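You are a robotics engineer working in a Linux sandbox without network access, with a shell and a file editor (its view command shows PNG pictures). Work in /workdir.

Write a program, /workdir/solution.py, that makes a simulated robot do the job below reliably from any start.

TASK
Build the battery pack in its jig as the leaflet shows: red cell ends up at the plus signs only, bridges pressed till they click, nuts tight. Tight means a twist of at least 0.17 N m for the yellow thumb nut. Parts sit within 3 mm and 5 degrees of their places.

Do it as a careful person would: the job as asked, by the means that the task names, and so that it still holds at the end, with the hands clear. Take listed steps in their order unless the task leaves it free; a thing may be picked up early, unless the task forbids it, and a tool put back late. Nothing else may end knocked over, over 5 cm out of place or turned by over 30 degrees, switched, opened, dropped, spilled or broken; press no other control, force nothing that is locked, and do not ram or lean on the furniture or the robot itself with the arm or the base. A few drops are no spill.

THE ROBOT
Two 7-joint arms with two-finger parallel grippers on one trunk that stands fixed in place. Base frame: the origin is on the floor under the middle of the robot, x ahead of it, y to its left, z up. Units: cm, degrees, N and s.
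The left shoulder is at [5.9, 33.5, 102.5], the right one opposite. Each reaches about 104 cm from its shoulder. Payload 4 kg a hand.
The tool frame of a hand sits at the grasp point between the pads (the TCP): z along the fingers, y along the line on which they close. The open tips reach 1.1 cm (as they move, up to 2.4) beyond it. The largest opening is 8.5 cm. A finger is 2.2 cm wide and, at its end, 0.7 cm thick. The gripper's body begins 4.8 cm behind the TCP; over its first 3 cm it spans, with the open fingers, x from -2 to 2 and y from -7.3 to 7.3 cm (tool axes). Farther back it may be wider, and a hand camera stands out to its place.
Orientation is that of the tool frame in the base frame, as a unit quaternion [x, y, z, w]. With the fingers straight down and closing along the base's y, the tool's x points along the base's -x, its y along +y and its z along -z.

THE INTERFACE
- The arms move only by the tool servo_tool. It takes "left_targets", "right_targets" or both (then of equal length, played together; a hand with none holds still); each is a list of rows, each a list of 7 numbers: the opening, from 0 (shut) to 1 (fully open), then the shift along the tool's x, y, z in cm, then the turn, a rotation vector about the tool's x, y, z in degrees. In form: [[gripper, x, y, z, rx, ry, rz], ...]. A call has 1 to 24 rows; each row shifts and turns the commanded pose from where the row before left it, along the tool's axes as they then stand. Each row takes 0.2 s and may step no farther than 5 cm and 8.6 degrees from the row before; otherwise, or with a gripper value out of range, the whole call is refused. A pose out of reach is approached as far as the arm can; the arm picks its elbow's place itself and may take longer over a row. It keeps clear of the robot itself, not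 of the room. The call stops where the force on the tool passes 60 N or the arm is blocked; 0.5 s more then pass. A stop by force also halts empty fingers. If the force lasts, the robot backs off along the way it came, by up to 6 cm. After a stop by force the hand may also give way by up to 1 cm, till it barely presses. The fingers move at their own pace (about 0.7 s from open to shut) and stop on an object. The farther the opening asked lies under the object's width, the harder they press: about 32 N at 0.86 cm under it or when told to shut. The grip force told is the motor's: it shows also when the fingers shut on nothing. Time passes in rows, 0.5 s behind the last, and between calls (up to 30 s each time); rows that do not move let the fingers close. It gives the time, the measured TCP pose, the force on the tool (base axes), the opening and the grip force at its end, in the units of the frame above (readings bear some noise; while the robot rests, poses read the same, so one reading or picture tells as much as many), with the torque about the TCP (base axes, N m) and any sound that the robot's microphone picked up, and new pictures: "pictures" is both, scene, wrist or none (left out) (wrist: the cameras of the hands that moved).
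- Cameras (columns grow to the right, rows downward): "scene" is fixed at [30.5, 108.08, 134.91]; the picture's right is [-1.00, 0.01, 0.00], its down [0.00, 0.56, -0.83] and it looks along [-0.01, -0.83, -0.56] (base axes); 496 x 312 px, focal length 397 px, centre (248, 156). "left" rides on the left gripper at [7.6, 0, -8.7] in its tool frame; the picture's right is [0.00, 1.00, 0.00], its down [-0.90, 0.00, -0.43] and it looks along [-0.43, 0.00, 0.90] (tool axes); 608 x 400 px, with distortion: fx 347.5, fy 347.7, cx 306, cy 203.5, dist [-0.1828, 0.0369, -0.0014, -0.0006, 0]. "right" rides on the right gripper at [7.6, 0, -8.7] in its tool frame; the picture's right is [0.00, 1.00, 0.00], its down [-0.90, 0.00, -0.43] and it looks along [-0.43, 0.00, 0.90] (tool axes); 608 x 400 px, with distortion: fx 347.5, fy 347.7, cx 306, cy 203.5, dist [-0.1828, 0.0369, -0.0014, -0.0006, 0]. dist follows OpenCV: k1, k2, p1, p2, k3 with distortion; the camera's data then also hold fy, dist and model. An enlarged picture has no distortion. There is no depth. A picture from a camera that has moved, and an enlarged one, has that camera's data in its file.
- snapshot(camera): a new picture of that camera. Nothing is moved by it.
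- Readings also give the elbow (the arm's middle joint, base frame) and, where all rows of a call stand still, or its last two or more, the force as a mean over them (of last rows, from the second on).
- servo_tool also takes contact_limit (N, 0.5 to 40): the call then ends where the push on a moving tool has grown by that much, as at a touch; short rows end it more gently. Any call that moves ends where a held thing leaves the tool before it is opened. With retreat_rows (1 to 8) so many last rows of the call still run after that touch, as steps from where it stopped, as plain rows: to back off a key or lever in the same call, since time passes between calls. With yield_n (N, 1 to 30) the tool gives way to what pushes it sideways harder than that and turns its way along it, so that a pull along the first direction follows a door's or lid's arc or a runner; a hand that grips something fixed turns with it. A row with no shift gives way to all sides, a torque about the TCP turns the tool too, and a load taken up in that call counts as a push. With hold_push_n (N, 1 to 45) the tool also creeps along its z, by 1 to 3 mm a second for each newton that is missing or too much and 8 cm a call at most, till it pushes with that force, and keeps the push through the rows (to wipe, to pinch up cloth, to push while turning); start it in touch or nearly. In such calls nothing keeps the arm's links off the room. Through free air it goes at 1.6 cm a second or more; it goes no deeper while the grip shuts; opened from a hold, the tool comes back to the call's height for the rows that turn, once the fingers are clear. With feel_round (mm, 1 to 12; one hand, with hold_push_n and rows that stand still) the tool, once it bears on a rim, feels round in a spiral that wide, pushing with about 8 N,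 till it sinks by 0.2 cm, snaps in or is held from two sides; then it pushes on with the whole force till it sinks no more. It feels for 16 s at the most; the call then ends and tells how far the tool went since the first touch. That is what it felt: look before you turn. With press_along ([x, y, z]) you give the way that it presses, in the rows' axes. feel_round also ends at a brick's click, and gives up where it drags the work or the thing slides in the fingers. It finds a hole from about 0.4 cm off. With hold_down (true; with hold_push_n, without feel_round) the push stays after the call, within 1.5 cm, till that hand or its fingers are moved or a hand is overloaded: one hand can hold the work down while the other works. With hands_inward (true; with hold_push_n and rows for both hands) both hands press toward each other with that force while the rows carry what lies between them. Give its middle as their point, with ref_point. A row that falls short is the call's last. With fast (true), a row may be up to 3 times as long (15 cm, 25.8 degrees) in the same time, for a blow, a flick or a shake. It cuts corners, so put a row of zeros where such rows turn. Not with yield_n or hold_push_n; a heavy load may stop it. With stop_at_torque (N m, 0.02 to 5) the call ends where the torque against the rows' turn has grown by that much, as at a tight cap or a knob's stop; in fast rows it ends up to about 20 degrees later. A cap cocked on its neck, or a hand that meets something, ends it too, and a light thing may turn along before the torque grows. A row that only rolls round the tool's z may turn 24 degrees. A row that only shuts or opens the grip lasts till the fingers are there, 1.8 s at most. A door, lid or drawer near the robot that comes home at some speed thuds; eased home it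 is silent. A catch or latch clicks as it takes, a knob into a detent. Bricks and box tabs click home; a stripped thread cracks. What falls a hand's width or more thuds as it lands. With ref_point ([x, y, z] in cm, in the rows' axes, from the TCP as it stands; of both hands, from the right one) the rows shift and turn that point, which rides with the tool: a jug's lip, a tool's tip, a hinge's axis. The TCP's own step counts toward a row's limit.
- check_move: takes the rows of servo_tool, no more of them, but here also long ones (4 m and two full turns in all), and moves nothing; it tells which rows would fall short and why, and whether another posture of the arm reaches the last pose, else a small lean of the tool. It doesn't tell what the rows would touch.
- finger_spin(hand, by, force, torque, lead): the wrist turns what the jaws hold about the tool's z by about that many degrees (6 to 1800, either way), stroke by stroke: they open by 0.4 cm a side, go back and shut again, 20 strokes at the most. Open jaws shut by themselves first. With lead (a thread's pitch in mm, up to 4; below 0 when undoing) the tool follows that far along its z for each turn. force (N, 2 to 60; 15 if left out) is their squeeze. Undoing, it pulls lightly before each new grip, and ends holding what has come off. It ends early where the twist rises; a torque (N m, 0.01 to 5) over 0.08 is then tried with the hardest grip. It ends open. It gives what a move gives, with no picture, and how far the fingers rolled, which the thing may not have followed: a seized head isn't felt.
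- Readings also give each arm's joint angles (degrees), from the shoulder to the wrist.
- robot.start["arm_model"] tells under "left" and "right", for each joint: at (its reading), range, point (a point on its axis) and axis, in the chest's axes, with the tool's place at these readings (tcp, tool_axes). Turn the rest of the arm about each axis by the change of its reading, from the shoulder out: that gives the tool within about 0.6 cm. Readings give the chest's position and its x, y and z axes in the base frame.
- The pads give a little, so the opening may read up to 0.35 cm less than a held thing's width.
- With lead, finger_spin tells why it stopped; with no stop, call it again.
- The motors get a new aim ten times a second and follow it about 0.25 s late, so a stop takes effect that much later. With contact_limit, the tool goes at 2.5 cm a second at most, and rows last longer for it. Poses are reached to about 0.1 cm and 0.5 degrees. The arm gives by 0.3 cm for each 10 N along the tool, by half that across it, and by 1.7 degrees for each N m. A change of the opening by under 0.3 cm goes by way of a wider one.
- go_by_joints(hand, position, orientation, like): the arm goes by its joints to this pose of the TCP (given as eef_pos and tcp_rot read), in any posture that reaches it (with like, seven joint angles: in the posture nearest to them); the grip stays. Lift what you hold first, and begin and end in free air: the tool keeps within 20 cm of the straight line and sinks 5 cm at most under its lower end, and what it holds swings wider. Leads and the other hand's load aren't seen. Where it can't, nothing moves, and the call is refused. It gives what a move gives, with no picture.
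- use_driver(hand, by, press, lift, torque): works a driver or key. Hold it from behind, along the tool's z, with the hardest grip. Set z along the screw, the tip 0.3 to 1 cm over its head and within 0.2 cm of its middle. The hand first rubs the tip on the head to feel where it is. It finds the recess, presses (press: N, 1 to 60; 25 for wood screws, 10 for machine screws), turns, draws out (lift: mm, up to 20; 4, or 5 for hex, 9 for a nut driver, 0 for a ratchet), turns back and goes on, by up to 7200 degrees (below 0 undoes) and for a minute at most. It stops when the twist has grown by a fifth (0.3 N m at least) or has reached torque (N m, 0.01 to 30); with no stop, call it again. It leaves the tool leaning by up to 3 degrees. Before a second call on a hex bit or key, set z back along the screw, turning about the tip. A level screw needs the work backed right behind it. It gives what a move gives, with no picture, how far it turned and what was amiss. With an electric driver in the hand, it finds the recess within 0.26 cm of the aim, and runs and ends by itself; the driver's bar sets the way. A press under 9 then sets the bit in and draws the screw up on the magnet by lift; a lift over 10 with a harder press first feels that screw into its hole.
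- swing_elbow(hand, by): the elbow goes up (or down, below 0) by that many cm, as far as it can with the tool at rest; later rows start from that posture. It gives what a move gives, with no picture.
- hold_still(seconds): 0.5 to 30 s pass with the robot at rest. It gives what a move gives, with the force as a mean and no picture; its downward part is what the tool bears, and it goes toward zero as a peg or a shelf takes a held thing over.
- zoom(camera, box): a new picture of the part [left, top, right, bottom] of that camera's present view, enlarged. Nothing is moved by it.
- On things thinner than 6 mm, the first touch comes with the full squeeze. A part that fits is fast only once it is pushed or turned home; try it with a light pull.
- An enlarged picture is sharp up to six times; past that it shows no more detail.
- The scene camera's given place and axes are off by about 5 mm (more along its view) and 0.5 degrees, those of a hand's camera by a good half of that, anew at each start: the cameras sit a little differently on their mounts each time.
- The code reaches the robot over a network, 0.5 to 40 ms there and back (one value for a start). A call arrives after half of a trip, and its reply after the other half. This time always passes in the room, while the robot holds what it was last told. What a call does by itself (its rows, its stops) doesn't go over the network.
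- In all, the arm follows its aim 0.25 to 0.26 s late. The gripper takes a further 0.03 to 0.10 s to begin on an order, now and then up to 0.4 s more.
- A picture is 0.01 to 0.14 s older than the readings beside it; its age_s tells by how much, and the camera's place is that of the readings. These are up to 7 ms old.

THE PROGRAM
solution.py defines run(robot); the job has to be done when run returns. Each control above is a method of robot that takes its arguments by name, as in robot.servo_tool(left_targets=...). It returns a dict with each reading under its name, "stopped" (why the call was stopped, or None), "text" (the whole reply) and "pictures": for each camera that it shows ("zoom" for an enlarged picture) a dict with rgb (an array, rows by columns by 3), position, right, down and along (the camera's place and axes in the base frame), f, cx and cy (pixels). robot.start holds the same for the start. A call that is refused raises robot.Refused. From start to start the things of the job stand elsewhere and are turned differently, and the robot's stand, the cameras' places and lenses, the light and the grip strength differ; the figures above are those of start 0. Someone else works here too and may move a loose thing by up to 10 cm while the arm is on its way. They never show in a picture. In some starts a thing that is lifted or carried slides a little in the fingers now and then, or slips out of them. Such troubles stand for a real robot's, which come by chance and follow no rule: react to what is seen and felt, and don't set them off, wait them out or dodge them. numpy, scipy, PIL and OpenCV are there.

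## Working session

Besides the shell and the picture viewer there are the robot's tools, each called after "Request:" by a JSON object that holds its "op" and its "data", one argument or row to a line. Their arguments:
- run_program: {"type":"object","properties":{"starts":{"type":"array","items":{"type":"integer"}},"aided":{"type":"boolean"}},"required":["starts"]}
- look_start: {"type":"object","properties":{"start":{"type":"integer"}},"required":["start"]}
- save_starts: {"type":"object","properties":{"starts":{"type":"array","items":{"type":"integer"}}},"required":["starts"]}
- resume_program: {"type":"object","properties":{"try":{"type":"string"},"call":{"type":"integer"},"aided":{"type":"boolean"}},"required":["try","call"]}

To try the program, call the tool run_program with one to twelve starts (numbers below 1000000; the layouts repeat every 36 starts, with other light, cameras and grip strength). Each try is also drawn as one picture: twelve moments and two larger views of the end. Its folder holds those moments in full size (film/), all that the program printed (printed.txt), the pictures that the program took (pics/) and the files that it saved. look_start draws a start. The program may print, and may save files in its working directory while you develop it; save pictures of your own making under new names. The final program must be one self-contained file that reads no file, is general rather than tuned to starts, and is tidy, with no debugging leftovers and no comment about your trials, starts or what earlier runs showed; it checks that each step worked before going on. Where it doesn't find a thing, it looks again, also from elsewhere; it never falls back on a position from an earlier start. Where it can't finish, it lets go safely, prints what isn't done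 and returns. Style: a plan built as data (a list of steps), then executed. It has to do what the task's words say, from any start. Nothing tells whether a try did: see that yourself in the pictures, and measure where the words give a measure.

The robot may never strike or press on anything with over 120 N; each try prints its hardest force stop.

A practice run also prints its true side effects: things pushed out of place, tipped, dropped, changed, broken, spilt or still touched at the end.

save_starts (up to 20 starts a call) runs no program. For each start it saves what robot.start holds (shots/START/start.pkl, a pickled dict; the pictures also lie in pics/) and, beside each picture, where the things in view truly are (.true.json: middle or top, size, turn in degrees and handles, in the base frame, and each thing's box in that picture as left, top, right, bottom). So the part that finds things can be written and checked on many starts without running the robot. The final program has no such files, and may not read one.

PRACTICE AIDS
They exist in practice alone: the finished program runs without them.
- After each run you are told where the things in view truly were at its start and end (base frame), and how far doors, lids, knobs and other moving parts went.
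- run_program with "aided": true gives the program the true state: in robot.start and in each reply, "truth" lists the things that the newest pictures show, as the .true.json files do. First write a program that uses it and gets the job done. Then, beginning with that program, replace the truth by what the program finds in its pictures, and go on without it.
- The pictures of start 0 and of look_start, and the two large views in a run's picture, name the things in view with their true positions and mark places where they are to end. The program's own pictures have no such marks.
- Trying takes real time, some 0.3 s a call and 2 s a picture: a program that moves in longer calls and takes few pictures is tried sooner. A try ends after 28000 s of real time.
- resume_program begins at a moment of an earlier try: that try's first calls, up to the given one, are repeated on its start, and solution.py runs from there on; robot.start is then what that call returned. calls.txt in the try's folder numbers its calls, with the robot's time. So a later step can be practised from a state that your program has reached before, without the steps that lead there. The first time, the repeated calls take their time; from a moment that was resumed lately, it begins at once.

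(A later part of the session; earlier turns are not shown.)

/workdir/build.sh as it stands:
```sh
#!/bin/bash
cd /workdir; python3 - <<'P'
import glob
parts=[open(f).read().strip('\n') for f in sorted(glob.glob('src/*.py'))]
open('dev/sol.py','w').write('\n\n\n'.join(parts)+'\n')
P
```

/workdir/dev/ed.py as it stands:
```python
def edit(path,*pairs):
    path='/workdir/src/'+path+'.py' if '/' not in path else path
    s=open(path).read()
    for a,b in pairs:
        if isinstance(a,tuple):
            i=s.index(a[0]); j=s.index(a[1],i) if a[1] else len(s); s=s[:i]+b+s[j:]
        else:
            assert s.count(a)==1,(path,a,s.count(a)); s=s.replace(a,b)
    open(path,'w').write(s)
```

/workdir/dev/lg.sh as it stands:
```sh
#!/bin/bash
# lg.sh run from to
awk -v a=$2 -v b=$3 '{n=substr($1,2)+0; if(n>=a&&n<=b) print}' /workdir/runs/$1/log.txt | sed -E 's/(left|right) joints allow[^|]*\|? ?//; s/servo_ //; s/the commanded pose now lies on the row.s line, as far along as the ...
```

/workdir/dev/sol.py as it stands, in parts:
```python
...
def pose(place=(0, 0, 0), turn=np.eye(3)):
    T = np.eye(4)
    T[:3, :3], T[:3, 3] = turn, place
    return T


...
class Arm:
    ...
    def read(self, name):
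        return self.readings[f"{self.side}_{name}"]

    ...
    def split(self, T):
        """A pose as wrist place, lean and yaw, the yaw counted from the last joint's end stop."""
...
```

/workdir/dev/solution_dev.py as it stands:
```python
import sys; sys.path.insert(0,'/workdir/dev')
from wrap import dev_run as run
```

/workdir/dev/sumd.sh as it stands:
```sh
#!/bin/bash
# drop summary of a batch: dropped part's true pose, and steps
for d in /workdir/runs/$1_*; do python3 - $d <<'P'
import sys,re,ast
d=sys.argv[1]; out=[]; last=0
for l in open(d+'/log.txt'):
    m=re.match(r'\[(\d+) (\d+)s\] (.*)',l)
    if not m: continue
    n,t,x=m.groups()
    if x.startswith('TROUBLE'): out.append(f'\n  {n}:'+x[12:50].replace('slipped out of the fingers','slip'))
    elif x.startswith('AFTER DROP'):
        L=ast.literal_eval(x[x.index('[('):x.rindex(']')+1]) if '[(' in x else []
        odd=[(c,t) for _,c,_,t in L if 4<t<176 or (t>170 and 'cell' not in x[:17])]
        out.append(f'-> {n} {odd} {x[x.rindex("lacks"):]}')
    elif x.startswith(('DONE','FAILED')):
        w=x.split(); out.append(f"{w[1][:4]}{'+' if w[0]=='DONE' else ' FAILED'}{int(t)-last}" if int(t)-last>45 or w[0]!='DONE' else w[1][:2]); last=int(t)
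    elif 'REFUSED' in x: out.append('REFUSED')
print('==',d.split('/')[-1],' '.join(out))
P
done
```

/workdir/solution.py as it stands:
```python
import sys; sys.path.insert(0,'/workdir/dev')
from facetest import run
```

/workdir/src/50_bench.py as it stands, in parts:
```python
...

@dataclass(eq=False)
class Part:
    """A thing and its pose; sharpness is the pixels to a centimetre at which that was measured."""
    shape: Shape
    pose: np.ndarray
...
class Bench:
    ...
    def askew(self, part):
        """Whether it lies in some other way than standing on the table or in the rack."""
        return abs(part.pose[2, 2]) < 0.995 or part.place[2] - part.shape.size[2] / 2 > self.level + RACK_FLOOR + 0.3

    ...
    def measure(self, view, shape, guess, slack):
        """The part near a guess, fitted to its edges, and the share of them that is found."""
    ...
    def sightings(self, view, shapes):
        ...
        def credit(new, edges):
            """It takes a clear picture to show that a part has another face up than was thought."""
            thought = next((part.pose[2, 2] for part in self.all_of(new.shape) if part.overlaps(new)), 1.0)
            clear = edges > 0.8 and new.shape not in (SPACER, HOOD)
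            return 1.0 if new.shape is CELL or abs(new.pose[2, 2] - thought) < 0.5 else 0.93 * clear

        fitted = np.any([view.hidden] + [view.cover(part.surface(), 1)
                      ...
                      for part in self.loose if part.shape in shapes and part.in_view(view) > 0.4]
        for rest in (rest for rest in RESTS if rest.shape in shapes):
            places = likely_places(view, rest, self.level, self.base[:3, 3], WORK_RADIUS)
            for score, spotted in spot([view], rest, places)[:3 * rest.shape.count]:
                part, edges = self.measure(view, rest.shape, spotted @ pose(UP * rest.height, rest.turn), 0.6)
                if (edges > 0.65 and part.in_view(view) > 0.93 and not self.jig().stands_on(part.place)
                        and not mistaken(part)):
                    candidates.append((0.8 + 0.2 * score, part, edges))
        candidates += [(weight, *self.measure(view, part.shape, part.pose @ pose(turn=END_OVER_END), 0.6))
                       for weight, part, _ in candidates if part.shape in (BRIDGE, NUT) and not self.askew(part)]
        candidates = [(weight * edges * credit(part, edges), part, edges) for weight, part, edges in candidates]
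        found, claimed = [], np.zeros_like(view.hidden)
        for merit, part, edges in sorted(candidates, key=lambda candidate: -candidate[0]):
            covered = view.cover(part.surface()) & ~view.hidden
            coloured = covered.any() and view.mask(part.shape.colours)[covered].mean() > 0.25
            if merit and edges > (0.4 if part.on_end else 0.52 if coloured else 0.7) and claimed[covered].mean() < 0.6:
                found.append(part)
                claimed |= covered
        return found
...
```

View /workdir/m.png

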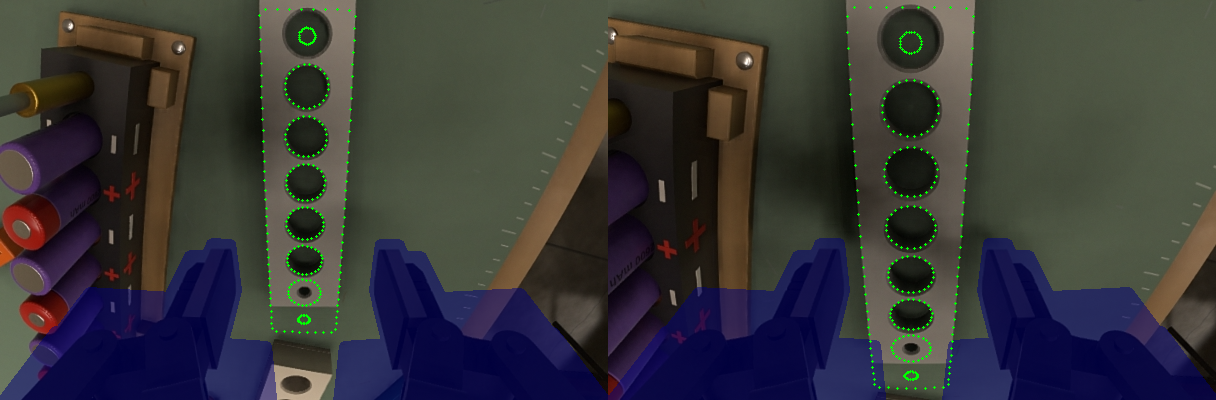

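```bash
cd /workdir; python3 - <<'E'
import sys; sys.path.insert(0,'dev')
from ed import edit
edit('50_bench',('''        candidates += [(weight, *self.measure(view, part.shape, part.pose @ pose(turn=END_OVER_END), 0.6))
                       for weight, part, _ in candidates if part.shape in (BRIDGE, NUT) and not self.askew(part)]
''','''        candidates += [(0.95 * weight, *self.measure(view, part.shape, part.pose @ other, 0.6))
                       for weight, part, _ in candidates if not self.askew(part)
                       for other in LOOKALIKES.get(part.shape, ())]
'''),
('''            clear = edges > 0.8 and new.shape not in (SPACER, HOOD)
            return 1.0 if new.shape is CELL or abs(new.pose[2, 2] - thought) < 0.5 else 0.93 * clear
''','''            clear = edges > 0.8 and new.shape not in (SPACER, HOOD)
            return 1.0 if new.shape is CELL or abs(new.pose[2, 2] - thought) < 0.5 else 0.97 * clear
'''),
('''

@dataclass(eq=False)
class Part:''','''# the moves after which a part looks much the same
LOOKALIKES = {BRIDGE: [pose(turn=END_OVER_END)], NUT: [pose(turn=END_OVER_END)],
              SPACER: [pose((way * PITCH, 0, 0)) for way in (-1, 1)]}


@dataclass(eq=False)
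class Part:'''))
E
sed -n 1,20p src/50_bench.py; dev/lg.sh 052_start252 455 535 | grep -v "FACE\|snapshot\|hunt" | cut -c1-260
```

```text
# ---------------------------------------------------------------- what is where on the bench

WORK_RADIUS = 52.0
MAP_SIZE = 130, 180
MAP = grid(np.arange(MAP_SIZE[0]), np.arange(MAP_SIZE[1]) - 90, 0)
LEAFLET_SURFACE = np.vstack([board(np.linspace(-21, 21, 29), np.linspace(0, 29.7, 30)),
                             grid((-21, 21), np.arange(20), 0.1),
                             *(grid(np.linspace(-21, 21, 15), 14.85 + 4.45 * s, 26.5 * (1 - s))
                               for s in np.linspace(0, 1, 10))])
POST_SURFACE = np.vstack([circle(0.5 if z < SLEEVE_TOP else 0.3, z, x, 8)[:, :3]
                          for x in POSTS for z in np.arange(POST_TIP, SIGN_Z, -0.4)])
# the moves after which a part looks much the same
LOOKALIKES = {BRIDGE: [pose(turn=END_OVER_END)], NUT: [pose(turn=END_OVER_END)],
              SPACER: [pose((way * PITCH, 0, 0)) for way in (-1, 1)]}


@dataclass(eq=False)
class Part:
    """A thing and its pose; sharpness is the pixels to a centimetre at which that was measured."""
[455 666s] let_go l 2 [45.48,26.8,86.16] F [-0.9,0.7,0.1] g 3.11 0.0 
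[457 667s] LETGO [(idge,[45.5,36.1,82.6],-90.0,0),(idge,[45.5,31.5,82.6],90.0,0),(idge,[45.5,26.9,82.6],90.0,0)]
[459 668s] SEATED 0.97 [0.13 0.01 0.09]
[459 668s] DONE 9 real 743 [[-11,20,53,83,-16,85,18],[8,26,-3,111,5,43,-104]]
[460 675s] approach>travel>travel l 15 [35.06,64.19,107.54] F [-0.1,0.1,0.0] g 3.11 0.2 
[461 680s] approach>travel r 23 [35.38,11.92,82.12] F [0.1,-0.4,-0.3] g 5.31 0.1 
[464 684s] approach r 3 {cl: 6} [34.95,14.31,78.94] F [0.2,0.3,-0.3] g 5.22 0.1 
[467 686s] take r 2 [34.98,14.61,78.59] F [0.1,0.2,0.4] g 5.3 0.1 
[468 688s] take r 6 {cl: 4} [34.66,15.89,76.87] F [-0.4,0.5,-0.6] g 5.27 0.0 
[469 689s] take>grip r 1 [34.68,15.88,76.89] F [0.1,0.9,1.3] g 4.0 37.7 
[470 690s] take r 3 [34.69,15.84,79.37] F [0.3,0.0,-0.5] g 4.0 37.8 
[470 690s] TOOK hood zz 1.00 -> [28. 24. 83.18] zz 0.00
[471 696s] put>travel r 24 [30.61,20.61,87.1] F [-0.1,0.3,0.5] g 4.0 37.0 
[472 698s] put>travel r 18 [29.8,21.29,88.2] F [1.1,-0.3,0.6] g 4.0 37.7 right hand out of reach,approached as far as the arm can: row 4 (row 4: the arm would meet the robots body; short by 0.5 cm and 4.0 degrees)
[472 698s] PRINT Trouble: the right hand fell short: out of reach.
[472 698s] TROUBLE the right hand fell short: out of reach
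[473 699s] recover r 3 [29.85,21.26,90.76] F [0.2,-0.6,-0.2] g 4.0 37.2 
[474 701s] recover>unwind r 5 [29.7,21.14,107.93] F [0.7,0.9,-1.5] g 4.0 37.9 
[474 701s] recover>unwind>by_joints go_by_joints REFUSED it found no way there; nothing moved
[474 701s] recover>unwind>by_joints go_by_joints REFUSED it found no way there; nothing moved
[474 701s] PRINT Trouble: it found no way there; nothing moved.
[474 701s] TROUBLE it found no way there; nothing moved
[475 702s] recover r 3 [29.72,21.17,110.44] F [0.6,-0.2,-1.0] g 4.0 37.8 
[476 705s] recover>set_aside>put>travel r 24 [29.44,25.77,96.59] F [1.2,-0.6,-0.9] g 0.0 22.5 heard: thud | stopped in row 11 : the held thing left the tool; the commanded pose is now the measured one
[476 705s] PRINT Trouble: the hood slipped out of the fingers.
[476 705s] TROUBLE the hood slipped out of the fingers
[477 707s] recover r hold_s 0 {seconds: 2} [29.23,25.83,96.79] F [-0.5,0.3,-1.0] g 0.0 21.6 
[495 741s] AFTER DROP hood [29.44 25.77 96.59] [(hood,[39.2,41.1,75.4],100.0,5)] lacks 0
[496 749s] approach>travel l 6 [37.89,43.98,83.51] F [1.2,0.0,-1.2] g 5.3 0.0 
[499 753s] approach l 3 {cl: 6} [38.83,43.94,79.65] F [0.4,0.0,0.5] g 5.3 0.0 
[502 755s] take l 2 [38.68,43.94,79.02] F [-0.3,0.2,0.3] g 5.3 0.1 
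[503 757s] take l 5 {cl: 4} [38.71,44.03,77.28] F [-0.5,0.0,-0.7] g 5.3 0.0 
[504 758s] take>grip l 1 [38.7,44.02,77.3] F [0.0,-0.5,-0.5] g 4.07 37.6 
[505 759s] take l 3 [38.72,44.08,79.77] F [-0.7,0.0,-1.0] g 4.07 37.5 
[505 759s] TOOK hood zz 1.00 -> [40. 48. 75.11] zz 1.00
[506 763s] put>travel l 17 [40.74,50.9,87.56] F [0.4,0.0,-0.1] g 0.0 29.7 stopped in row 14 : the held thing left the tool; the commanded pose is now the measured one
[506 763s] PRINT Trouble: the hood slipped out of the fingers.
[506 763s] TROUBLE the hood slipped out of the fingers
[507 764s] recover>grip l 1 [40.71,50.9,87.63] F [-0.4,0.1,-0.3] g 0.0 29.2 
[508 765s] recover l 3 [40.66,50.91,93.66] F [-0.6,-1.0,-0.4] g 0.0 29.1 
[509 767s] recover r hold_s 0 {seconds: 2} [35.02,-63.99,107.93] F [0.3,-0.3,-0.4] g 0.0 22.4 
[524 787s] AFTER DROP hood [40.74 50.9 87.56] [(hood,[37.4,44.9,75.1],88.0,0)] lacks 0
[525 807s] approach>travel l 19 [35.38,34.19,83.1] F [0.3,-0.4,0.3] g 0.01 30.5 
[528 810s] approach l 3 {cl: 6} [35.47,34.12,79.17] F [-0.2,0.1,-0.7] g 0.01 30.4 
[531 813s] take l 2 [35.51,34.16,78.57] F [0.1,-0.3,0.6] g 0.01 30.4 
[532 814s] take l 5 {cl: 4} [35.46,34.04,76.87] F [-0.1,-1.4,-0.9] g 0.01 30.9 
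[533 815s] take>grip l 1 [35.47,34.04,76.87] F [-0.6,0.6,-0.3] g 0.01 30.5 
```

```bash
cd /workdir; ./build.sh; python3 dev/lint.py | tail -2; cp dev/solution_dev.py solution.py; rm -rf /tmp/src_v4; cp -r src /tmp/src_v4
```

```text
unknown attrs set()
long lines []
```

Request:
{"op": "run_program", "data": {
  "starts": [254,255,256,257,258,259,260,261,262,263,264,265]
}}

```text
start 254: the program ran to its end; ended at 754 s after 463 calls; force stops 0; side effects: none; picture: runs/053_start254/film.png
truly, at the start (base frame, cm): purple cell middle [31.6, 19.3, 77.2], turned 147.0 degrees; purple cell middle [37.5, 9.0, 77.8], turned -90.0 degrees; purple cell middle [45.7, 2.8, 77.4], turned -17.0 degrees; purple cell middle [37.5, 3.4, 77.8], turned -90.0 degrees; purple cell middle [37.5, -5.0, 77.8], turned -90.0 degrees; purple cell middle [37.5, 0.6, 77.8], turned -90.0 degrees; cell spacer middle [37.4, -19.0, 74.7], turned -2.0 degrees; pack hood middle [53.8, -27.4, 75.1], turned -178.0 degrees; link bridge middle [45.7, 16.5, 74.7], turned -105.0 degrees; link bridge middle [57.8, -5.3, 74.9], turned -84.0 degrees; link bridge middle [60.2, 8.9, 74.9], turned -23.0 degrees; yellow thumb nut middle [49.9, -35.9, 74.9], turned -4.0 degrees; yellow thumb nut middle [59.3, -13.7, 74.9], turned 118.0 degrees; pack base middle [50.5, -13.5, 79.9], turned -90.0 degrees; leaflet middle [79.1, -14.2, 87.5], turned -101.0 degrees; amplifier board middle [59.9, 40.5, 77.3], turned -90.0 degrees
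truly, at the end (base frame, cm): purple cell middle [50.5, -19.2, 78.5], turned -105.0 degrees; cell spacer middle [50.5, -13.5, 81.7], turned 90.0 degrees; pack hood middle [50.5, -13.4, 83.1], turned -90.0 degrees; link bridge middle [50.5, -8.9, 82.6], turned -90.0 degrees; link bridge middle [50.5, -18.1, 82.6], turned -90.0 degrees; link bridge middle [50.5, -13.5, 82.6], turned -91.0 degrees; yellow thumb nut middle [50.5, -21.4, 84.7], turned -20.0 degrees; yellow thumb nut middle [50.5, -5.6, 84.7], turned 101.0 degrees; speaker shell middle [57.5, 72.0, 76.6], turned -90.0 degrees; blue speaker cell middle [57.9, 50.5, 75.7], turned -90.0 degrees
The pack is built.

start 255: the program ran to its end; ended at 750 s after 455 calls; force stops 0; side effects: none; picture: runs/053_start255/film.png
truly, at the start (base frame, cm): purple cell middle [66.5, 9.8, 77.4], turned -109.0 degrees; purple cell middle [68.2, 22.3, 77.8], turned -135.0 degrees; purple cell middle [58.2, 22.4, 77.4], turned -133.0 degrees; purple cell middle [64.3, 18.3, 77.8], turned -135.0 degrees; purple cell middle [50.0, 13.9, 77.4], turned -66.0 degrees; purple cell middle [62.3, 16.3, 77.8], turned -135.0 degrees; cell spacer middle [44.4, 2.4, 74.7], turned -133.0 degrees; pack hood middle [44.2, -6.7, 75.1], turned -135.0 degrees; link bridge middle [81.8, 19.9, 74.7], turned -29.0 degrees; link bridge middle [73.3, 18.8, 74.9], turned 56.0 degrees; link bridge middle [75.9, -3.5, 74.9], turned 139.0 degrees; yellow thumb nut middle [50.1, -15.0, 74.9], turned 112.0 degrees; yellow thumb nut middle [54.1, -23.3, 74.9], turned -148.0 degrees; pack base middle [61.5, -2.8, 79.9], turned -135.0 degrees
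truly, at the end (base frame, cm): purple cell middle [57.4, -6.9, 78.5], turned -166.0 degrees; cell spacer middle [61.5, -2.8, 81.7], turned -135.0 degrees; pack hood middle [61.5, -2.8, 83.1], turned -135.0 degrees; yellow thumb nut middle [67.1, 2.7, 84.7], turned 101.0 degrees; yellow thumb nut middle [55.9, -8.4, 84.7], turned -159.0 degrees
The pack is built.

start 256: the program ran to its end; ended at 944 s after 548 calls; force stops 0; side effects: none; picture: runs/053_start256/film.png
truly, at the start (base frame, cm): purple cell middle [72.5, 25.7, 77.2], turned -43.0 degrees; purple cell middle [71.8, 18.7, 77.8], turned -135.0 degrees; purple cell middle [63.3, 22.7, 77.4], turned -100.0 degrees; purple cell middle [67.8, 14.8, 77.8], turned -135.0 degrees; purple cell middle [60.8, 15.6, 77.4], turned 146.0 degrees; purple cell middle [65.8, 12.8, 77.8], turned -135.0 degrees; cell spacer middle [40.2, -3.3, 74.7], turned -134.0 degrees; pack hood middle [52.5, -1.5, 75.1], turned -140.0 degrees; link bridge middle [90.4, 15.5, 74.7], turned 112.0 degrees; link bridge middle [81.3, 16.3, 74.9], turned -130.0 degrees; link bridge middle [80.9, -4.1, 74.9], turned 0.0 degrees; yellow thumb nut middle [47.2, -14.4, 74.9], turned 1.0 degrees; yellow thumb nut middle [51.0, -27.3, 74.9], turned -21.0 degrees; pack base middle [65.1, -6.4, 79.9], turned -135.0 degrees
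truly, at the end (base frame, cm): cell spacer middle [65.1, -6.4, 81.7], turned -135.0 degrees; pack hood middle [65.2, -6.4, 83.1], turned -135.0 degrees; link bridge middle [61.8, -9.6, 82.6], turned 45.0 degrees; link bridge middle [65.1, -6.4, 82.6], turned -135.0 degrees; link bridge middle [68.4, -3.1, 82.6], turned 45.0 degrees; yellow thumb nut middle [70.7, -0.8, 84.7], turned -27.0 degrees; yellow thumb nut middle [59.5, -12.0, 84.7], turned -36.0 degrees
The pack is built.

start 257: the program ran to its end; ended at 897 s after 536 calls; force stops 0; side effects: none; picture: runs/053_start257/film.png
truly, at the start (base frame, cm): purple cell middle [68.6, 6.4, 77.4], turned 131.0 degrees; purple cell middle [71.8, 18.7, 77.8], turned -135.0 degrees; purple cell middle [59.3, -0.1, 77.4], turned -35.0 degrees; purple cell middle [67.8, 14.8, 77.8], turned -135.0 degrees; purple cell middle [59.6, 15.0, 77.4], turned -68.0 degrees; purple cell middle [65.8, 12.8, 77.8], turned -135.0 degrees; cell spacer middle [48.7, 2.2, 74.7], turned 71.0 degrees; pack hood middle [45.9, -20.5, 75.1], turned -43.0 degrees; link bridge middle [81.8, 11.1, 74.9], turned -120.0 degrees; link bridge middle [78.4, -6.3, 74.9], turned 67.0 degrees; link bridge middle [97.5, 1.5, 74.8], turned -144.0 degrees; yellow thumb nut middle [52.3, -14.6, 74.9], turned 37.0 degrees; yellow thumb nut middle [55.9, -20.3, 74.9], turned 21.0 degrees; pack base middle [65.1, -6.4, 79.9], turned -135.0 degrees; leaflet middle [84.1, -22.5, 87.5], turned -131.0 degrees
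truly, at the end (base frame, cm): purple cell middle [61.0, -10.4, 78.5], turned -150.0 degrees; cell spacer middle [65.1, -6.4, 81.7], turned 45.0 degrees; pack hood middle [65.1, -6.3, 83.1], turned 45.0 degrees; link bridge middle [61.8, -9.6, 82.6], turned -135.0 degrees; yellow thumb nut middle [59.5, -11.9, 84.7], turned 4.0 degrees; yellow thumb nut middle [70.7, -0.8, 84.7], turned 8.0 degrees
The pack is built.

start 258: the program ran to its end; ended at 746 s after 464 calls; force stops 0; side effects: none; picture: runs/053_start258/film.png
truly, at the start (base frame, cm): purple cell middle [61.3, 6.4, 77.4], turned -98.0 degrees; purple cell middle [64.7, 18.7, 77.8], turned -135.0 degrees; purple cell middle [57.9, 3.6, 77.4], turned -77.0 degrees; purple cell middle [60.7, 14.8, 77.8], turned -135.0 degrees; purple cell middle [42.3, 10.0, 77.4], turned 83.0 degrees; purple cell middle [58.8, 12.8, 77.8], turned -135.0 degrees; cell spacer middle [37.5, -3.8, 74.7], turned 42.0 degrees; pack hood middle [42.6, -11.8, 75.1], turned -128.0 degrees; link bridge middle [76.6, 14.3, 74.9], turned -84.0 degrees; link bridge middle [74.2, 0.1, 74.9], turned 174.0 degrees; link bridge middle [85.4, -2.2, 74.9], turned 124.0 degrees; yellow thumb nut middle [60.4, -15.9, 74.9], turned 77.0 degrees; yellow thumb nut middle [57.1, -22.0, 74.9], turned -62.0 degrees; pack base middle [58.0, -6.4, 79.9], turned -135.0 degrees; leaflet middle [74.8, -28.5, 87.5], turned -135.0 degrees
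truly, at the end (base frame, cm): purple cell middle [53.9, -10.4, 78.5], turned -165.0 degrees; purple cell middle [62.1, -2.2, 78.5], turned -33.0 degrees; purple cell middle [57.2, -7.1, 78.5], turned -75.0 degrees; purple cell middle [55.5, -8.8, 78.5], turned 52.0 degrees; cell spacer middle [58.0, -6.3, 81.7], turned 45.0 degrees; pack hood middle [58.0, -6.3, 83.1], turned -135.0 degrees; yellow thumb nut middle [52.4, -11.9, 84.7], turned 50.0 degrees; yellow thumb nut middle [63.6, -0.8, 84.7], turned -69.0 degrees
The pack is built.

start 259: the program ran to its end; ended at 806 s after 507 calls; force stops 0; side effects: none; picture: runs/053_start259/film.png
truly, at the start (base frame, cm): purple cell middle [40.6, 19.9, 77.4], turned 85.0 degrees; purple cell middle [47.5, 19.0, 77.8], turned -90.0 degrees; purple cell middle [51.4, -2.3, 77.4], turned -149.0 degrees; purple cell middle [47.5, 13.4, 77.8], turned -90.0 degrees; purple cell middle [43.0, -0.2, 77.4], turned -144.0 degrees; purple cell middle [47.5, 10.6, 77.8], turned -90.0 degrees; cell spacer middle [42.4, -20.1, 74.7], turned -95.0 degrees; pack hood middle [58.6, -26.3, 75.1], turned 8.0 degrees; link bridge middle [60.1, 17.3, 74.9], turned 177.0 degrees; link bridge middle [68.2, 23.1, 74.9], turned 20.0 degrees; link bridge middle [63.9, 11.2, 74.9], turned -131.0 degrees; yellow thumb nut middle [59.2, -17.3, 74.9], turned -80.0 degrees; yellow thumb nut middle [65.5, -17.3, 74.9], turned 84.0 degrees; pack base middle [60.5, -3.5, 79.9], turned -90.0 degrees; leaflet middle [83.1, -8.6, 87.5], turned -99.0 degrees
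truly, at the end (base frame, cm): cell spacer middle [60.5, -3.5, 81.7], turned -90.0 degrees; pack hood middle [60.5, -3.5, 83.1], turned 90.0 degrees; link bridge middle [60.5, -3.5, 82.6], turned 90.0 degrees; link bridge middle [60.5, -8.1, 82.6], turned -91.0 degrees; link bridge middle [60.5, 1.1, 82.6], turned 90.0 degrees; yellow thumb nut middle [60.5, -11.4, 84.7], turned -113.0 degrees; yellow thumb nut middle [60.5, 4.4, 84.7], turned 69.0 degrees
The pack is built.

start 260: the program ran to its end; ended at 996 s after 571 calls; force stops 0; side effects: none; picture: runs/053_start260/film.png
truly, at the start (base frame, cm): purple cell middle [67.2, 17.8, 77.4], turned -58.0 degrees; purple cell middle [75.3, 15.2, 77.8], turned -135.0 degrees; purple cell middle [70.1, 4.6, 77.4], turned -7.0 degrees; purple cell middle [71.3, 11.2, 77.8], turned -135.0 degrees; purple cell middle [65.9, -1.5, 77.4], turned 178.0 degrees; purple cell middle [69.4, 9.2, 77.8], turned -135.0 degrees; cell spacer middle [42.7, -10.0, 74.7], turned 29.0 degrees; pack hood middle [50.3, -19.9, 75.1], turned -130.0 degrees; link bridge middle [86.1, 0.4, 74.9], turned -144.0 degrees; link bridge middle [78.9, 0.7, 74.9], turned -28.0 degrees; link bridge middle [98.2, -1.0, 74.9], turned 158.0 degrees; yellow thumb nut middle [63.0, -26.2, 74.9], turned 178.0 degrees; yellow thumb nut middle [59.0, -29.8, 74.9], turned -142.0 degrees; pack base middle [68.6, -9.9, 79.9], turned -135.0 degrees
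truly, at the end (base frame, cm): purple cell middle [66.1, -12.3, 78.5], turned -59.0 degrees; purple cell middle [64.5, -13.9, 78.5], turned -135.0 degrees; purple cell middle [69.4, -9.1, 78.5], turned -22.0 degrees; purple cell middle [67.8, -10.7, 78.5], turned -135.0 degrees; purple cell middle [72.7, -5.8, 78.5], turned -92.0 degrees; purple cell middle [71.1, -7.4, 78.5], turned -135.0 degrees; cell spacer middle [68.6, -9.9, 81.7], turned 45.0 degrees; pack hood middle [68.6, -9.9, 83.1], turned -135.0 degrees; link bridge middle [71.9, -6.6, 82.6], turned -135.0 degrees; link bridge middle [65.4, -13.1, 82.6], turned -135.0 degrees; link bridge middle [68.6, -9.9, 82.6], turned 45.0 degrees; yellow thumb nut middle [74.2, -4.3, 84.7], turned 130.0 degrees; yellow thumb nut middle [63.0, -15.4, 84.7], turned -157.0 degrees
The pack is built.

start 261: the program ran to its end; ended at 764 s after 475 calls; force stops 0; side effects: none; picture: runs/053_start261/film.png
truly, at the start (base frame, cm): purple cell middle [24.8, 49.2, 77.4], turned 6.0 degrees; purple cell middle [32.5, 54.0, 77.8], turned -90.0 degrees; purple cell middle [29.8, 33.6, 77.4], turned -166.0 degrees; purple cell middle [32.5, 48.4, 77.8], turned -90.0 degrees; purple cell middle [39.0, 40.1, 77.4], turned -180.0 degrees; purple cell middle [32.5, 45.6, 77.8], turned -90.0 degrees; cell spacer middle [23.4, 23.6, 74.7], turned -89.0 degrees; pack hood middle [36.5, 18.8, 75.1], turned -71.0 degrees; link bridge middle [41.6, 59.3, 74.9], turned -97.0 degrees; link bridge middle [56.0, 64.7, 74.7], turned 30.0 degrees; link bridge middle [48.6, 56.8, 74.9], turned -129.0 degrees; yellow thumb nut middle [54.1, 18.9, 74.9], turned -134.0 degrees; yellow thumb nut middle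 [56.8, 30.7, 74.9], turned 21.0 degrees; pack base middle [45.5, 31.5, 79.9], turned -90.0 degrees; amplifier board middle [54.9, 85.5, 77.3], turned -90.0 degrees
truly, at the end (base frame, cm): purple cell middle [45.5, 25.7, 78.5], turned -135.0 degrees; cell spacer middle [45.5, 31.5, 81.7], turned -90.0 degrees; pack hood middle [45.5, 31.5, 83.1], turned -90.0 degrees; yellow thumb nut middle [45.5, 23.6, 84.7], turned -162.0 degrees; yellow thumb nut middle [45.5, 39.4, 84.7], turned 6.0 degrees; brown return box left side middle [29.3, -77.8, 74.1], turned to 0.0 degrees (shut 90.0, open 0.0); brown return box left back ear middle [40.5, -77.8, 74.1], turned to 0.0 degrees (shut 90.0, open 0.0); brown return box left front ear middle [18.1, -77.8, 74.1], turned to -0.0 degrees (shut 90.0, open 0.0); brown return box left lid wing middle [51.6, -78.8, 74.1], turned to 0.0 degrees (shut 90.0, open 0.0); brown return box middle [29.3, -90.5, 74.1], turned -90.0 degrees; brown return box back wall middle [40.6, -90.5, 74.1], turned to -0.0 degrees (shut 90.0, open 0.0); amplifier board middle [54.9, 85.5, 77.3], turned -90.0 degrees
truly, parts that move: brown return box left back ear turns from 90 (shut) to 0 (open) degrees: 0 at the start, 0 to 0 on the way, 0 at the end; brown return box left side turns from 90 (shut) to 0 (open) degrees: 0 at the start, 0 to 0 on the way, 0 at the end; brown return box left lid wing turns from 90 (shut) to 0 (open) degrees: 0 at the start, 0 to 0 on the way, 0 at the end; brown return box left front ear turns from 90 (shut) to 0 (open) degrees: -0 at the start, -0 to -0 on the way, -0 at the end; brown return box back wall turns from 90 (shut) to 0 (open) degrees: -0 at the start, -0 to -0 on the way, -0 at the end
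The pack is built.

start 262: the program ran to its end; ended at 700 s after 447 calls; force stops 0; side effects: none; picture: runs/053_start262/film.png
truly, at the start (base frame, cm): purple cell middle [39.9, 57.2, 77.4], turned 15.0 degrees; purple cell middle [32.5, 54.0, 77.8], turned -90.0 degrees; purple cell middle [38.2, 41.6, 77.4], turned 43.0 degrees; purple cell middle [32.5, 48.4, 77.8], turned -90.0 degrees; purple cell middle [26.5, 43.1, 77.4], turned 6.0 degrees; purple cell middle [32.5, 45.6, 77.8], turned -90.0 degrees; cell spacer middle [28.1, 17.8, 74.7], turned -90.0 degrees; pack hood middle [35.5, 24.5, 75.1], turned 81.0 degrees; link bridge middle [54.0, 39.0, 74.9], turned 44.0 degrees; link bridge middle [58.4, 54.9, 74.9], turned 21.0 degrees; link bridge middle [51.7, 45.6, 74.9], turned -119.0 degrees; yellow thumb nut middle [35.1, 6.2, 74.9], turned 24.0 degrees; yellow thumb nut middle [52.2, 16.8, 74.9], turned -128.0 degrees; pack base middle [45.5, 31.5, 79.9], turned -90.0 degrees; leaflet middle [70.7, 28.7, 87.5], turned -83.0 degrees
truly, at the end (base frame, cm): purple cell middle [45.5, 32.7, 78.5], turned -13.0 degrees; purple cell middle [45.5, 25.8, 78.5], turned -143.0 degrees; purple cell middle [45.5, 37.3, 78.5], turned 118.0 degrees; purple cell middle [45.5, 30.4, 78.5], turned -121.0 degrees; purple cell middle [45.5, 28.1, 78.5], turned -9.0 degrees; purple cell middle [45.5, 35.0, 78.5], turned -90.0 degrees; cell spacer middle [45.5, 31.5, 81.7], turned -90.0 degrees; pack hood middle [45.5, 31.5, 83.1], turned 90.0 degrees; yellow thumb nut middle [45.4, 23.7, 84.7], turned 16.0 degrees; yellow thumb nut middle [45.5, 39.5, 84.7], turned -124.0 degrees; brown return box left back ear middle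 [40.5, -77.8, 74.1], turned to 0.0 degrees (shut 90.0, open 0.0); brown return box left side middle [29.4, -77.8, 74.1], turned to 0.0 degrees (shut 90.0, open 0.0); brown return box left front ear middle [18.1, -77.8, 74.1], turned to -0.0 degrees (shut 90.0, open 0.0); brown return box middle [29.4, -90.5, 74.1], turned -90.0 degrees; brown return box back wall middle [40.6, -90.5, 74.1], turned to -0.0 degrees (shut 90.0, open 0.0); amplifier board middle [54.9, 85.5, 77.3], turned -90.0 degrees
truly, parts that move: brown return box left back ear turns from 90 (shut) to 0 (open) degrees: 0 at the start, 0 to 0 on the way, 0 at the end; brown return box left side turns from 90 (shut) to 0 (open) degrees: 0 at the start, 0 to 0 on the way, 0 at the end; brown return box left lid wing turns from 90 (shut) to 0 (open) degrees: 0 at the start, 0 to 0 on the way, 0 at the end; brown return box left front ear turns from 90 (shut) to 0 (open) degrees: -0 at the start, -0 to -0 on the way, -0 at the end; brown return box back wall turns from 90 (shut) to 0 (open) degrees: -0 at the start, -0 to -0 on the way, -0 at the end
The pack is built.

start 263: the program ran to its end; ended at 756 s after 475 calls; force stops 0; side effects: none; picture: runs/053_start263/film.png
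truly, at the start (base frame, cm): purple cell middle [31.7, 20.7, 77.4], turned 110.0 degrees; purple cell middle [37.5, 19.0, 77.8], turned -90.0 degrees; purple cell middle [39.6, 0.2, 77.4], turned -151.0 degrees; purple cell middle [37.5, 13.4, 77.8], turned -90.0 degrees; purple cell middle [30.2, 14.6, 77.4], turned -122.0 degrees; purple cell middle [37.5, 10.6, 77.8], turned -90.0 degrees; cell spacer middle [33.6, -19.5, 74.7], turned 89.0 degrees; pack hood middle [40.7, -13.3, 75.1], turned 98.0 degrees; link bridge middle [45.3, 14.6, 74.9], turned -180.0 degrees; link bridge middle [43.0, 8.6, 74.9], turned -71.0 degrees; link bridge middle [57.9, 14.5, 74.9], turned -84.0 degrees; yellow thumb nut middle [54.4, -30.0, 74.9], turned -51.0 degrees; yellow thumb nut middle [57.4, -12.9, 74.9], turned -62.0 degrees; pack base middle [50.5, -3.5, 79.9], turned -90.0 degrees; leaflet middle [77.5, -2.5, 87.5], turned -88.0 degrees; amplifier board middle [59.9, 50.5, 77.3], turned -90.0 degrees
truly, at the end (base frame, cm): purple cell middle [50.5, -9.2, 78.5], turned -105.0 degrees; cell spacer middle [50.5, -3.4, 81.7], turned 90.0 degrees; pack hood middle [50.5, -3.5, 83.1], turned 90.0 degrees; yellow thumb nut middle [50.5, -11.4, 84.7], turned -66.0 degrees; yellow thumb nut middle [50.5, 4.4, 84.7], turned -74.0 degrees
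The pack is built.

start 264: the program ran to its end; ended at 743 s after 461 calls; force stops 0; side effects: none; picture: runs/053_start264/film.png
truly, at the start (base frame, cm): purple cell middle [69.3, 12.5, 77.4], turned -38.0 degrees; purple cell middle [68.2, 22.3, 77.8], turned -135.0 degrees; purple cell middle [59.4, 27.9, 77.4], turned -73.0 degrees; purple cell middle [64.3, 18.3, 77.8], turned -135.0 degrees; purple cell middle [55.8, 2.9, 77.4], turned -16.0 degrees; purple cell middle [62.3, 16.3, 77.8], turned -135.0 degrees; cell spacer middle [43.4, -0.6, 74.7], turned -24.0 degrees; pack hood middle [47.6, -20.9, 75.1], turned 139.0 degrees; link bridge middle [76.4, 18.7, 74.9], turned -105.0 degrees; link bridge middle [74.5, -4.4, 74.9], turned -125.0 degrees; link bridge middle [84.0, 11.6, 74.9], turned 73.0 degrees; yellow thumb nut middle [35.3, -8.2, 74.9], turned -170.0 degrees; yellow thumb nut middle [55.7, -14.9, 74.9], turned 11.0 degrees; pack base middle [61.5, -2.8, 79.9], turned -135.0 degrees
truly, at the end (base frame, cm): purple cell middle [57.5, -6.9, 78.5], turned -165.0 degrees; cell spacer middle [61.6, -2.8, 81.7], turned 44.0 degrees; pack hood middle [61.6, -2.8, 83.1], turned -136.0 degrees; yellow thumb nut middle [55.9, -8.4, 84.7], turned 179.0 degrees; yellow thumb nut middle [67.2, 2.7, 84.7], turned 1.0 degrees
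The pack is built.

start 265: the program ran to its end; ended at 836 s after 520 calls; force stops 0; side effects: none; picture: runs/053_start265/film.png
truly, at the start (base frame, cm): purple cell middle [52.7, 19.5, 77.4], turned -72.0 degrees; purple cell middle [68.2, 22.3, 77.8], turned -135.0 degrees; purple cell middle [60.3, 22.0, 77.4], turned -153.0 degrees; purple cell middle [64.3, 18.3, 77.8], turned -135.0 degrees; purple cell middle [49.6, 14.4, 77.4], turned 4.0 degrees; purple cell middle [62.3, 16.3, 77.8], turned -135.0 degrees; cell spacer middle [33.8, -6.8, 74.7], turned 129.0 degrees; pack hood middle [49.3, 0.1, 75.1], turned 42.0 degrees; link bridge middle [74.2, -1.1, 74.9], turned 7.0 degrees; link bridge middle [78.0, 8.5, 74.9], turned -147.0 degrees; link bridge middle [87.6, 0.2, 74.9], turned -100.0 degrees; yellow thumb nut middle [49.4, -16.4, 74.9], turned 112.0 degrees; yellow thumb nut middle [50.2, -23.2, 74.9], turned 34.0 degrees; pack base middle [61.5, -2.8, 79.9], turned -135.0 degrees; leaflet middle [75.4, -24.5, 87.5], turned -138.0 degrees
truly, at the end (base frame, cm): purple cell middle [65.6, 1.2, 78.5], turned -12.0 degrees; purple cell middle [57.4, -6.9, 78.5], turned -166.0 degrees; cell spacer middle [61.5, -2.8, 81.7], turned -135.0 degrees; pack hood middle [61.5, -2.8, 83.1], turned 45.0 degrees; yellow thumb nut middle [67.1, 2.7, 84.7], turned 116.0 degrees; yellow thumb nut middle [55.9, -8.4, 84.7], turned 22.0 degrees
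The pack is built.
```

```bash
cd /workdir; cat solution.py; dev/sumd.sh 053; for d in runs/053_*; do echo -n "$(basename $d) snaps $(grep -c 'heard: snap' $d/log.txt) other sounds: "; grep -o "heard: [a-z ,]*" $d/log.txt | grep -v "heard: snap" | sort | uniq -c | tr '\n' ' '; echo; done; ls runs/053_start256 | grep -v "^pic_\|^state_"; ls runs/053_start256/film
```

```text
import sys; sys.path.insert(0,'/workdir/dev')
from wrap import dev_run as run
== 053_start254 prep+65 0 1 2 3 4 5 6 7 8 9+62 10 11+149 12+144 wi
== 053_start255 prep+68 0+47 1 2 3 4 5 6 7 8 9 10 11+165 12+177 wi
== 053_start256 prep+67 0 1 2 3 4 5 6 7+61 8+63 9+58 10 11+247 12+169 wi
== 053_start257 prep+67 0 1 2 3 4 5 6 7 8+72 9+78 10 11+244 12+143 wi
== 053_start258 prep+68 0 1 2 3 4 5 6 7 8 9+53 10 11+162 12+148 wi
== 053_start259 prep+69 0 
  76:cell slip -> 94 [] lacks 0 1+66 2 3 4 5 6 
  231:bridge slip -> 249 [] lacks 0 7+73 8 9 10 11+150 12+160 wi
== 053_start260 prep+66 0+47 1 2 3 4 5+83 6 7+65 8+80 9+69 10 11+252 12+147 wi
== 053_start261 prep+71 0+46 1 2 3 4 5 6+77 7 8 9 10 11+144 12+164 wi
== 053_start262 prep+72 0+46 1 2 3 4 5 6 7 8 9 10 11+145 12+143 wi
== 053_start263 prep+66 0 
  74:cell slip -> 94 [] lacks 0 1+76 2 3 4 5 6 7 8 9 10 11+142 12+168 wi
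== 053_start264 prep+66 0 1 2 3 4 5 6 7 8 9+57 10 11+155 12+151 wi
== 053_start265 prep+66 0 
  74:cell slip -> 92 [] lacks 0 1+65 2 3 4 5 6 7 8 9+57 
  307:hood slip -> 325 [] lacks 0 10+69 11+158 12+153 wi
053_start254 snaps 3 other sounds: 
053_start255 snaps 3 other sounds: 
053_start256 snaps 3 other sounds: 
053_start257 snaps 3 other sounds: 
053_start258 snaps 3 other sounds: 
053_start259 snaps 3 other sounds: 
053_start260 snaps 3 other sounds: 
053_start261 snaps 3 other sounds: 
053_start262 snaps 3 other sounds: 
053_start263 snaps 3 other sounds: 
053_start264 snaps 3 other sounds: 
053_start265 snaps 3 other sounds: 
calls.txt
film
film.png
log.txt
pics
printed.txt
solution.py
00_0s.png
01_49s.png
02_89s.png
03_136s.png
04_171s.png
05_239s.png
06_301s.png
07_416s.png
08_515s.png
09_709s.png
10_847s.png
11_944s.png
```

View /workdir/runs/053_start256/film.png

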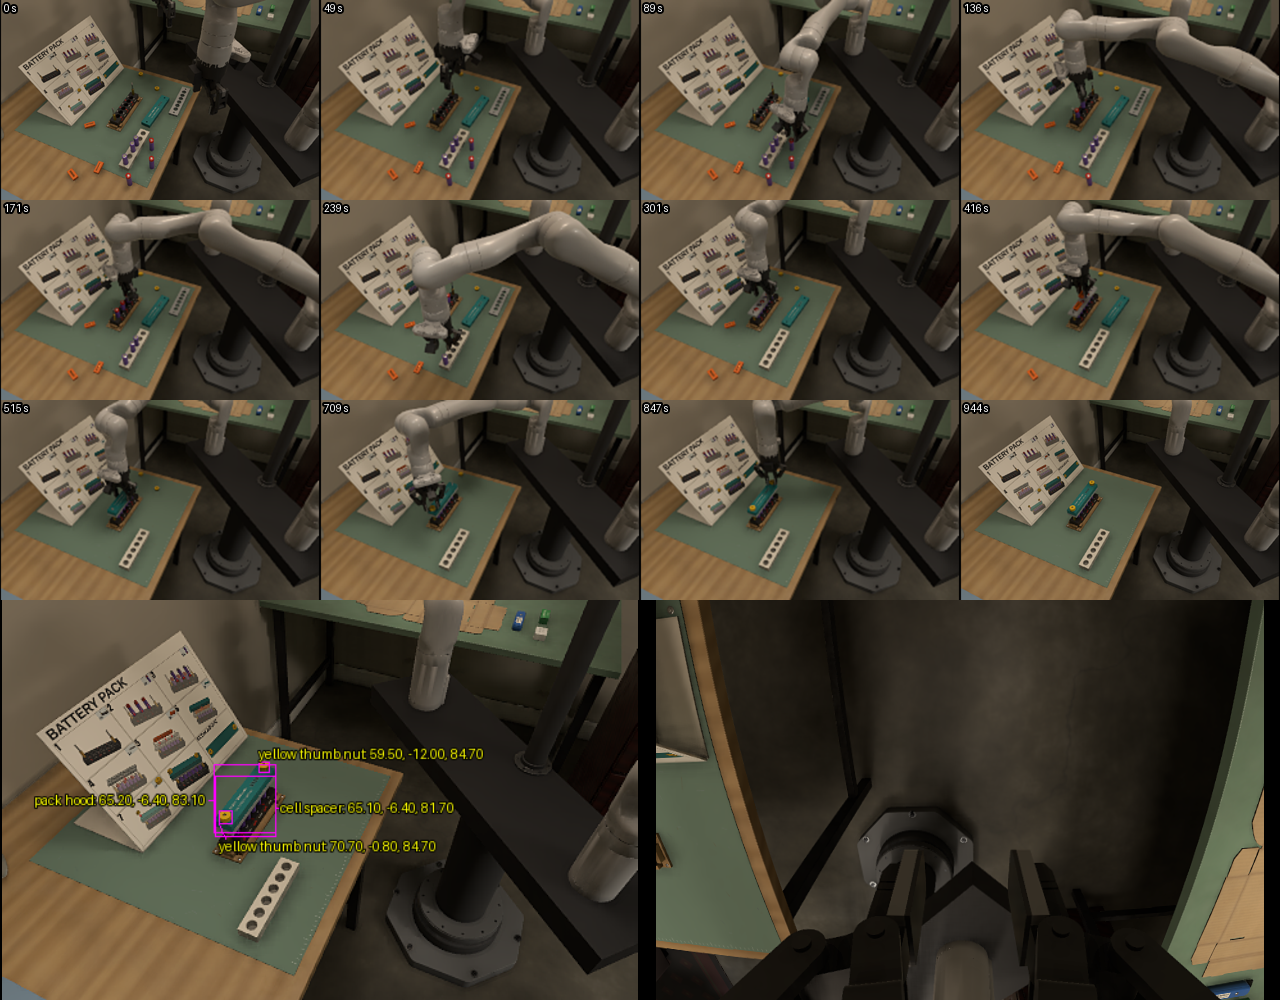

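```bash
cd /workdir; python3 - <<'E'
import glob,re,ast
for d in sorted(glob.glob('runs/053_*')):
    L=open(d+'/log.txt').read().split('\n'); out=[]
    for i,l in enumerate(L):
        if re.search(r'DONE 1[12] ',l):
            t=[x for x in L[:i] if ' turn ' in x and ' M [' in x][-2:]
            out.append([ast.literal_eval(re.search(r' M (\[[^]]*\])',x).group(1))[2] for x in t])
    print(d[-8:],out)
E
cat build.sh; cat src/42_base.py; grep -n "#" dev/sol.py | grep -v "# ------" | cut -c1-170; grep -n "open(\|pickle\|truth\|print(" dev/sol.py
```

```text
start254 [[-0.12, 0.27], [-0.07, 0.32]]
start255 [[-0.12, 0.23], [-0.1, 0.2]]
start256 [[-0.05, 0.25], [-0.06, 0.25]]
start257 [[-0.09, 0.24], [-0.07, 0.29]]
start258 [[-0.12, 0.17], [-0.08, 0.28]]
start259 [[-0.1, 0.23], [-0.09, 0.24]]
start260 [[-0.06, 0.32], [-0.11, 0.29]]
start261 [[-0.12, 0.24], [-0.18, 0.28]]
start262 [[-0.17, 0.13], [-0.12, 0.39]]
start263 [[0.03, 0.18], [-0.1, 0.23]]
start264 [[-0.1, 0.21], [-0.03, 0.12]]
start265 [[-0.08, 0.21], [-0.07, 0.18]]
#!/bin/bash
cd /workdir; python3 - <<'P'
import glob
parts=[open(f).read().strip('\n') for f in sorted(glob.glob('src/*.py'))]
open('dev/sol.py','w').write('\n\n\n'.join(parts)+'\n')
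P

# ---------------------------------------------------------------- finding the base, and the cameras' mounts

SIGNS = np.array([(x, y, SIGN_Z) for x in POCKETS for y in (-SIGN_Y, SIGN_Y)])
SIGN_IS_PLUS = np.repeat(PLUS, 2)
# how far an arm's idea of the base's place and turn may be off, and its camera's place and turn
ARM_DOUBTS = np.array([0.1, 0.1, 0.05, 0.06] + [0.25] * 6)


def sign_inks(view):
    """How much each pixel looks like a white minus and like a red plus."""
    red, green, blue = cv2.split(view.even)
    return np.minimum(np.minimum(red, green), blue), red - np.maximum(green, blue)


def match_signs(view, guess):
    """The base's pose near a guess, either way round, by its row of signs; None if they aren't there."""
    blur = 0.12 * view.scale(guess[:3, 3])
    white, red = (cv2.GaussianBlur(ink, (0, 0), blur) for ink in sign_inks(view))
    between = SIGNS[:-2] + (PITCH / 2, 0, 0)
    steps = np.arange(-2.0, 2.01, 0.16)
    shifts = np.array([(x, y, 0) for x in steps for y in steps])[:, None]
    best = 0.0, None
    for yaw in np.add.outer((0, 180), np.arange(-9, 9.1, 1.5)).ravel():
        T = guess @ flat(0, 0, 0, yaw)
        signs, ground = view.project(apply(T, SIGNS) + shifts), view.project(apply(T, between) + shifts)
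        reds = view.sample(red, signs[:, SIGN_IS_PLUS]) - view.sample(red, ground).mean(1, keepdims=True)
        whites = view.sample(white, signs[:, ~SIGN_IS_PLUS]) - view.sample(white, ground).mean(1, keepdims=True)
        score = np.clip(reds, -0.2, 0.3).mean(1) * np.clip(whites, -0.2, 0.4).mean(1).clip(0)
        if score.max() > best[0]:
            best = score.max(), shifted(T, shifts[score.argmax(), 0])
    return best[1] if best[0] > 0.015 else None


def sign_middles(view, base):
    """The numbers of the signs that show whole, and the pixels of their middles."""
    inks = sign_inks(view)
    patch = np.stack(np.meshgrid(np.linspace(-0.65, 0.65, 53), np.linspace(-0.45, 0.45, 37), [0.0]), -1)[:, :, 0]
    numbers, pixels = [], []
    for number, (middle, plus) in enumerate(zip(SIGNS, SIGN_IS_PLUS)):
        for _ in range(3):
            grid = view.project(apply(base, middle + patch))
            ink = view.sample(inks[int(plus)], grid)
            low, peak = np.percentile(ink, (20, 99))
            weight = np.clip((ink - low) / max(peak - low, 0.05) - 0.4, 0, 0.3)
            middle = middle + (weight[..., None] * patch).sum((0, 1)) / max(weight.sum(), 1e-6)
        area = weight.mean() / 0.3 * 1.3 * 0.9
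        rim = max(weight[:, 0].mean(), weight[:, -1].mean(), weight[0].mean(), weight[-1].mean())
        if view.shows(grid).all() and peak - low > 0.15 and 0.09 < area < 0.38 and rim < 0.04:
            numbers.append(number)
            pixels.append(view.project(apply(base, middle)))
    return numbers, np.array(pixels)


def adjust(base, sightings):
    """For each hand's sightings of the signs: the base's pose in that arm's terms, and its camera's error."""
    def unpack(x):
        return [(shifted(base, x[:3] + own[:3]) @ flat(0, 0, 0, x[3] + own[3]), own[4:])
                for own in x[4:].reshape(-1, len(ARM_DOUBTS))]

    def misses(x):
        found = [x[4:] / np.tile(ARM_DOUBTS, len(sightings))]
        for (T, error), hand in zip(unpack(x), sightings):
            for view, numbers, pixels in hand:
                view.correct(error)
                found.append((view.project(apply(T, SIGNS[numbers])) - pixels).ravel() / view.scale(T[:3, 3]) / 0.02)
        return np.concatenate(found)

    x = np.zeros(4 + len(ARM_DOUBTS) * len(sightings))
    for loss in ("soft_l1", "cauchy"):
        x = least_squares(misses, x, loss=loss).x
    return unpack(x)
148:SPACER_MOUTHS = 0.37, 0.45  # a post's hole opens wider on the spacer's underside; nothing else tells its faces apart
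179:    body: tuple = None       # the heights between which its outline holds
180:    marks: tuple = ()        # holes and prints on its end faces
181:    grip_z: float = 0.0      # how far down the pads come
182:    side: tuple = None       # the turn that lays it on its side or stands it on end
240:# hue from, hue to, least saturation, most saturation, least and most brightness against the mat's
581:# from and to along the tool's x, y and z: palm, body, sensor box, camera, wrist module, wrist
880:# how far an arm's idea of the base's place and turn may be off, and its camera's place and turn
1033:# the moves after which a part looks much the same
1231:SKEWS = (0, 12, -12, 21, -21, 33, -33)  # shutting jaws turn a skew bridge straight
1237:# pushed at one end, the leaflet turns about the other, and its middle moves by 4 cm
1239:SHOVING_FACES = ((MAX_GAP, MAX_GAP / 2), (0.0, -1.35))  # the opening, and where the finger's face then is
1489:# the hand's turn from the outward direction, its outward lean, its distance, and how far aside it looks
2090:            print(f"Trouble: {trouble}.")
2101:    print("Not done: " + "; ".join(step.words for step in left) + "." if left else "The pack is built.")
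```

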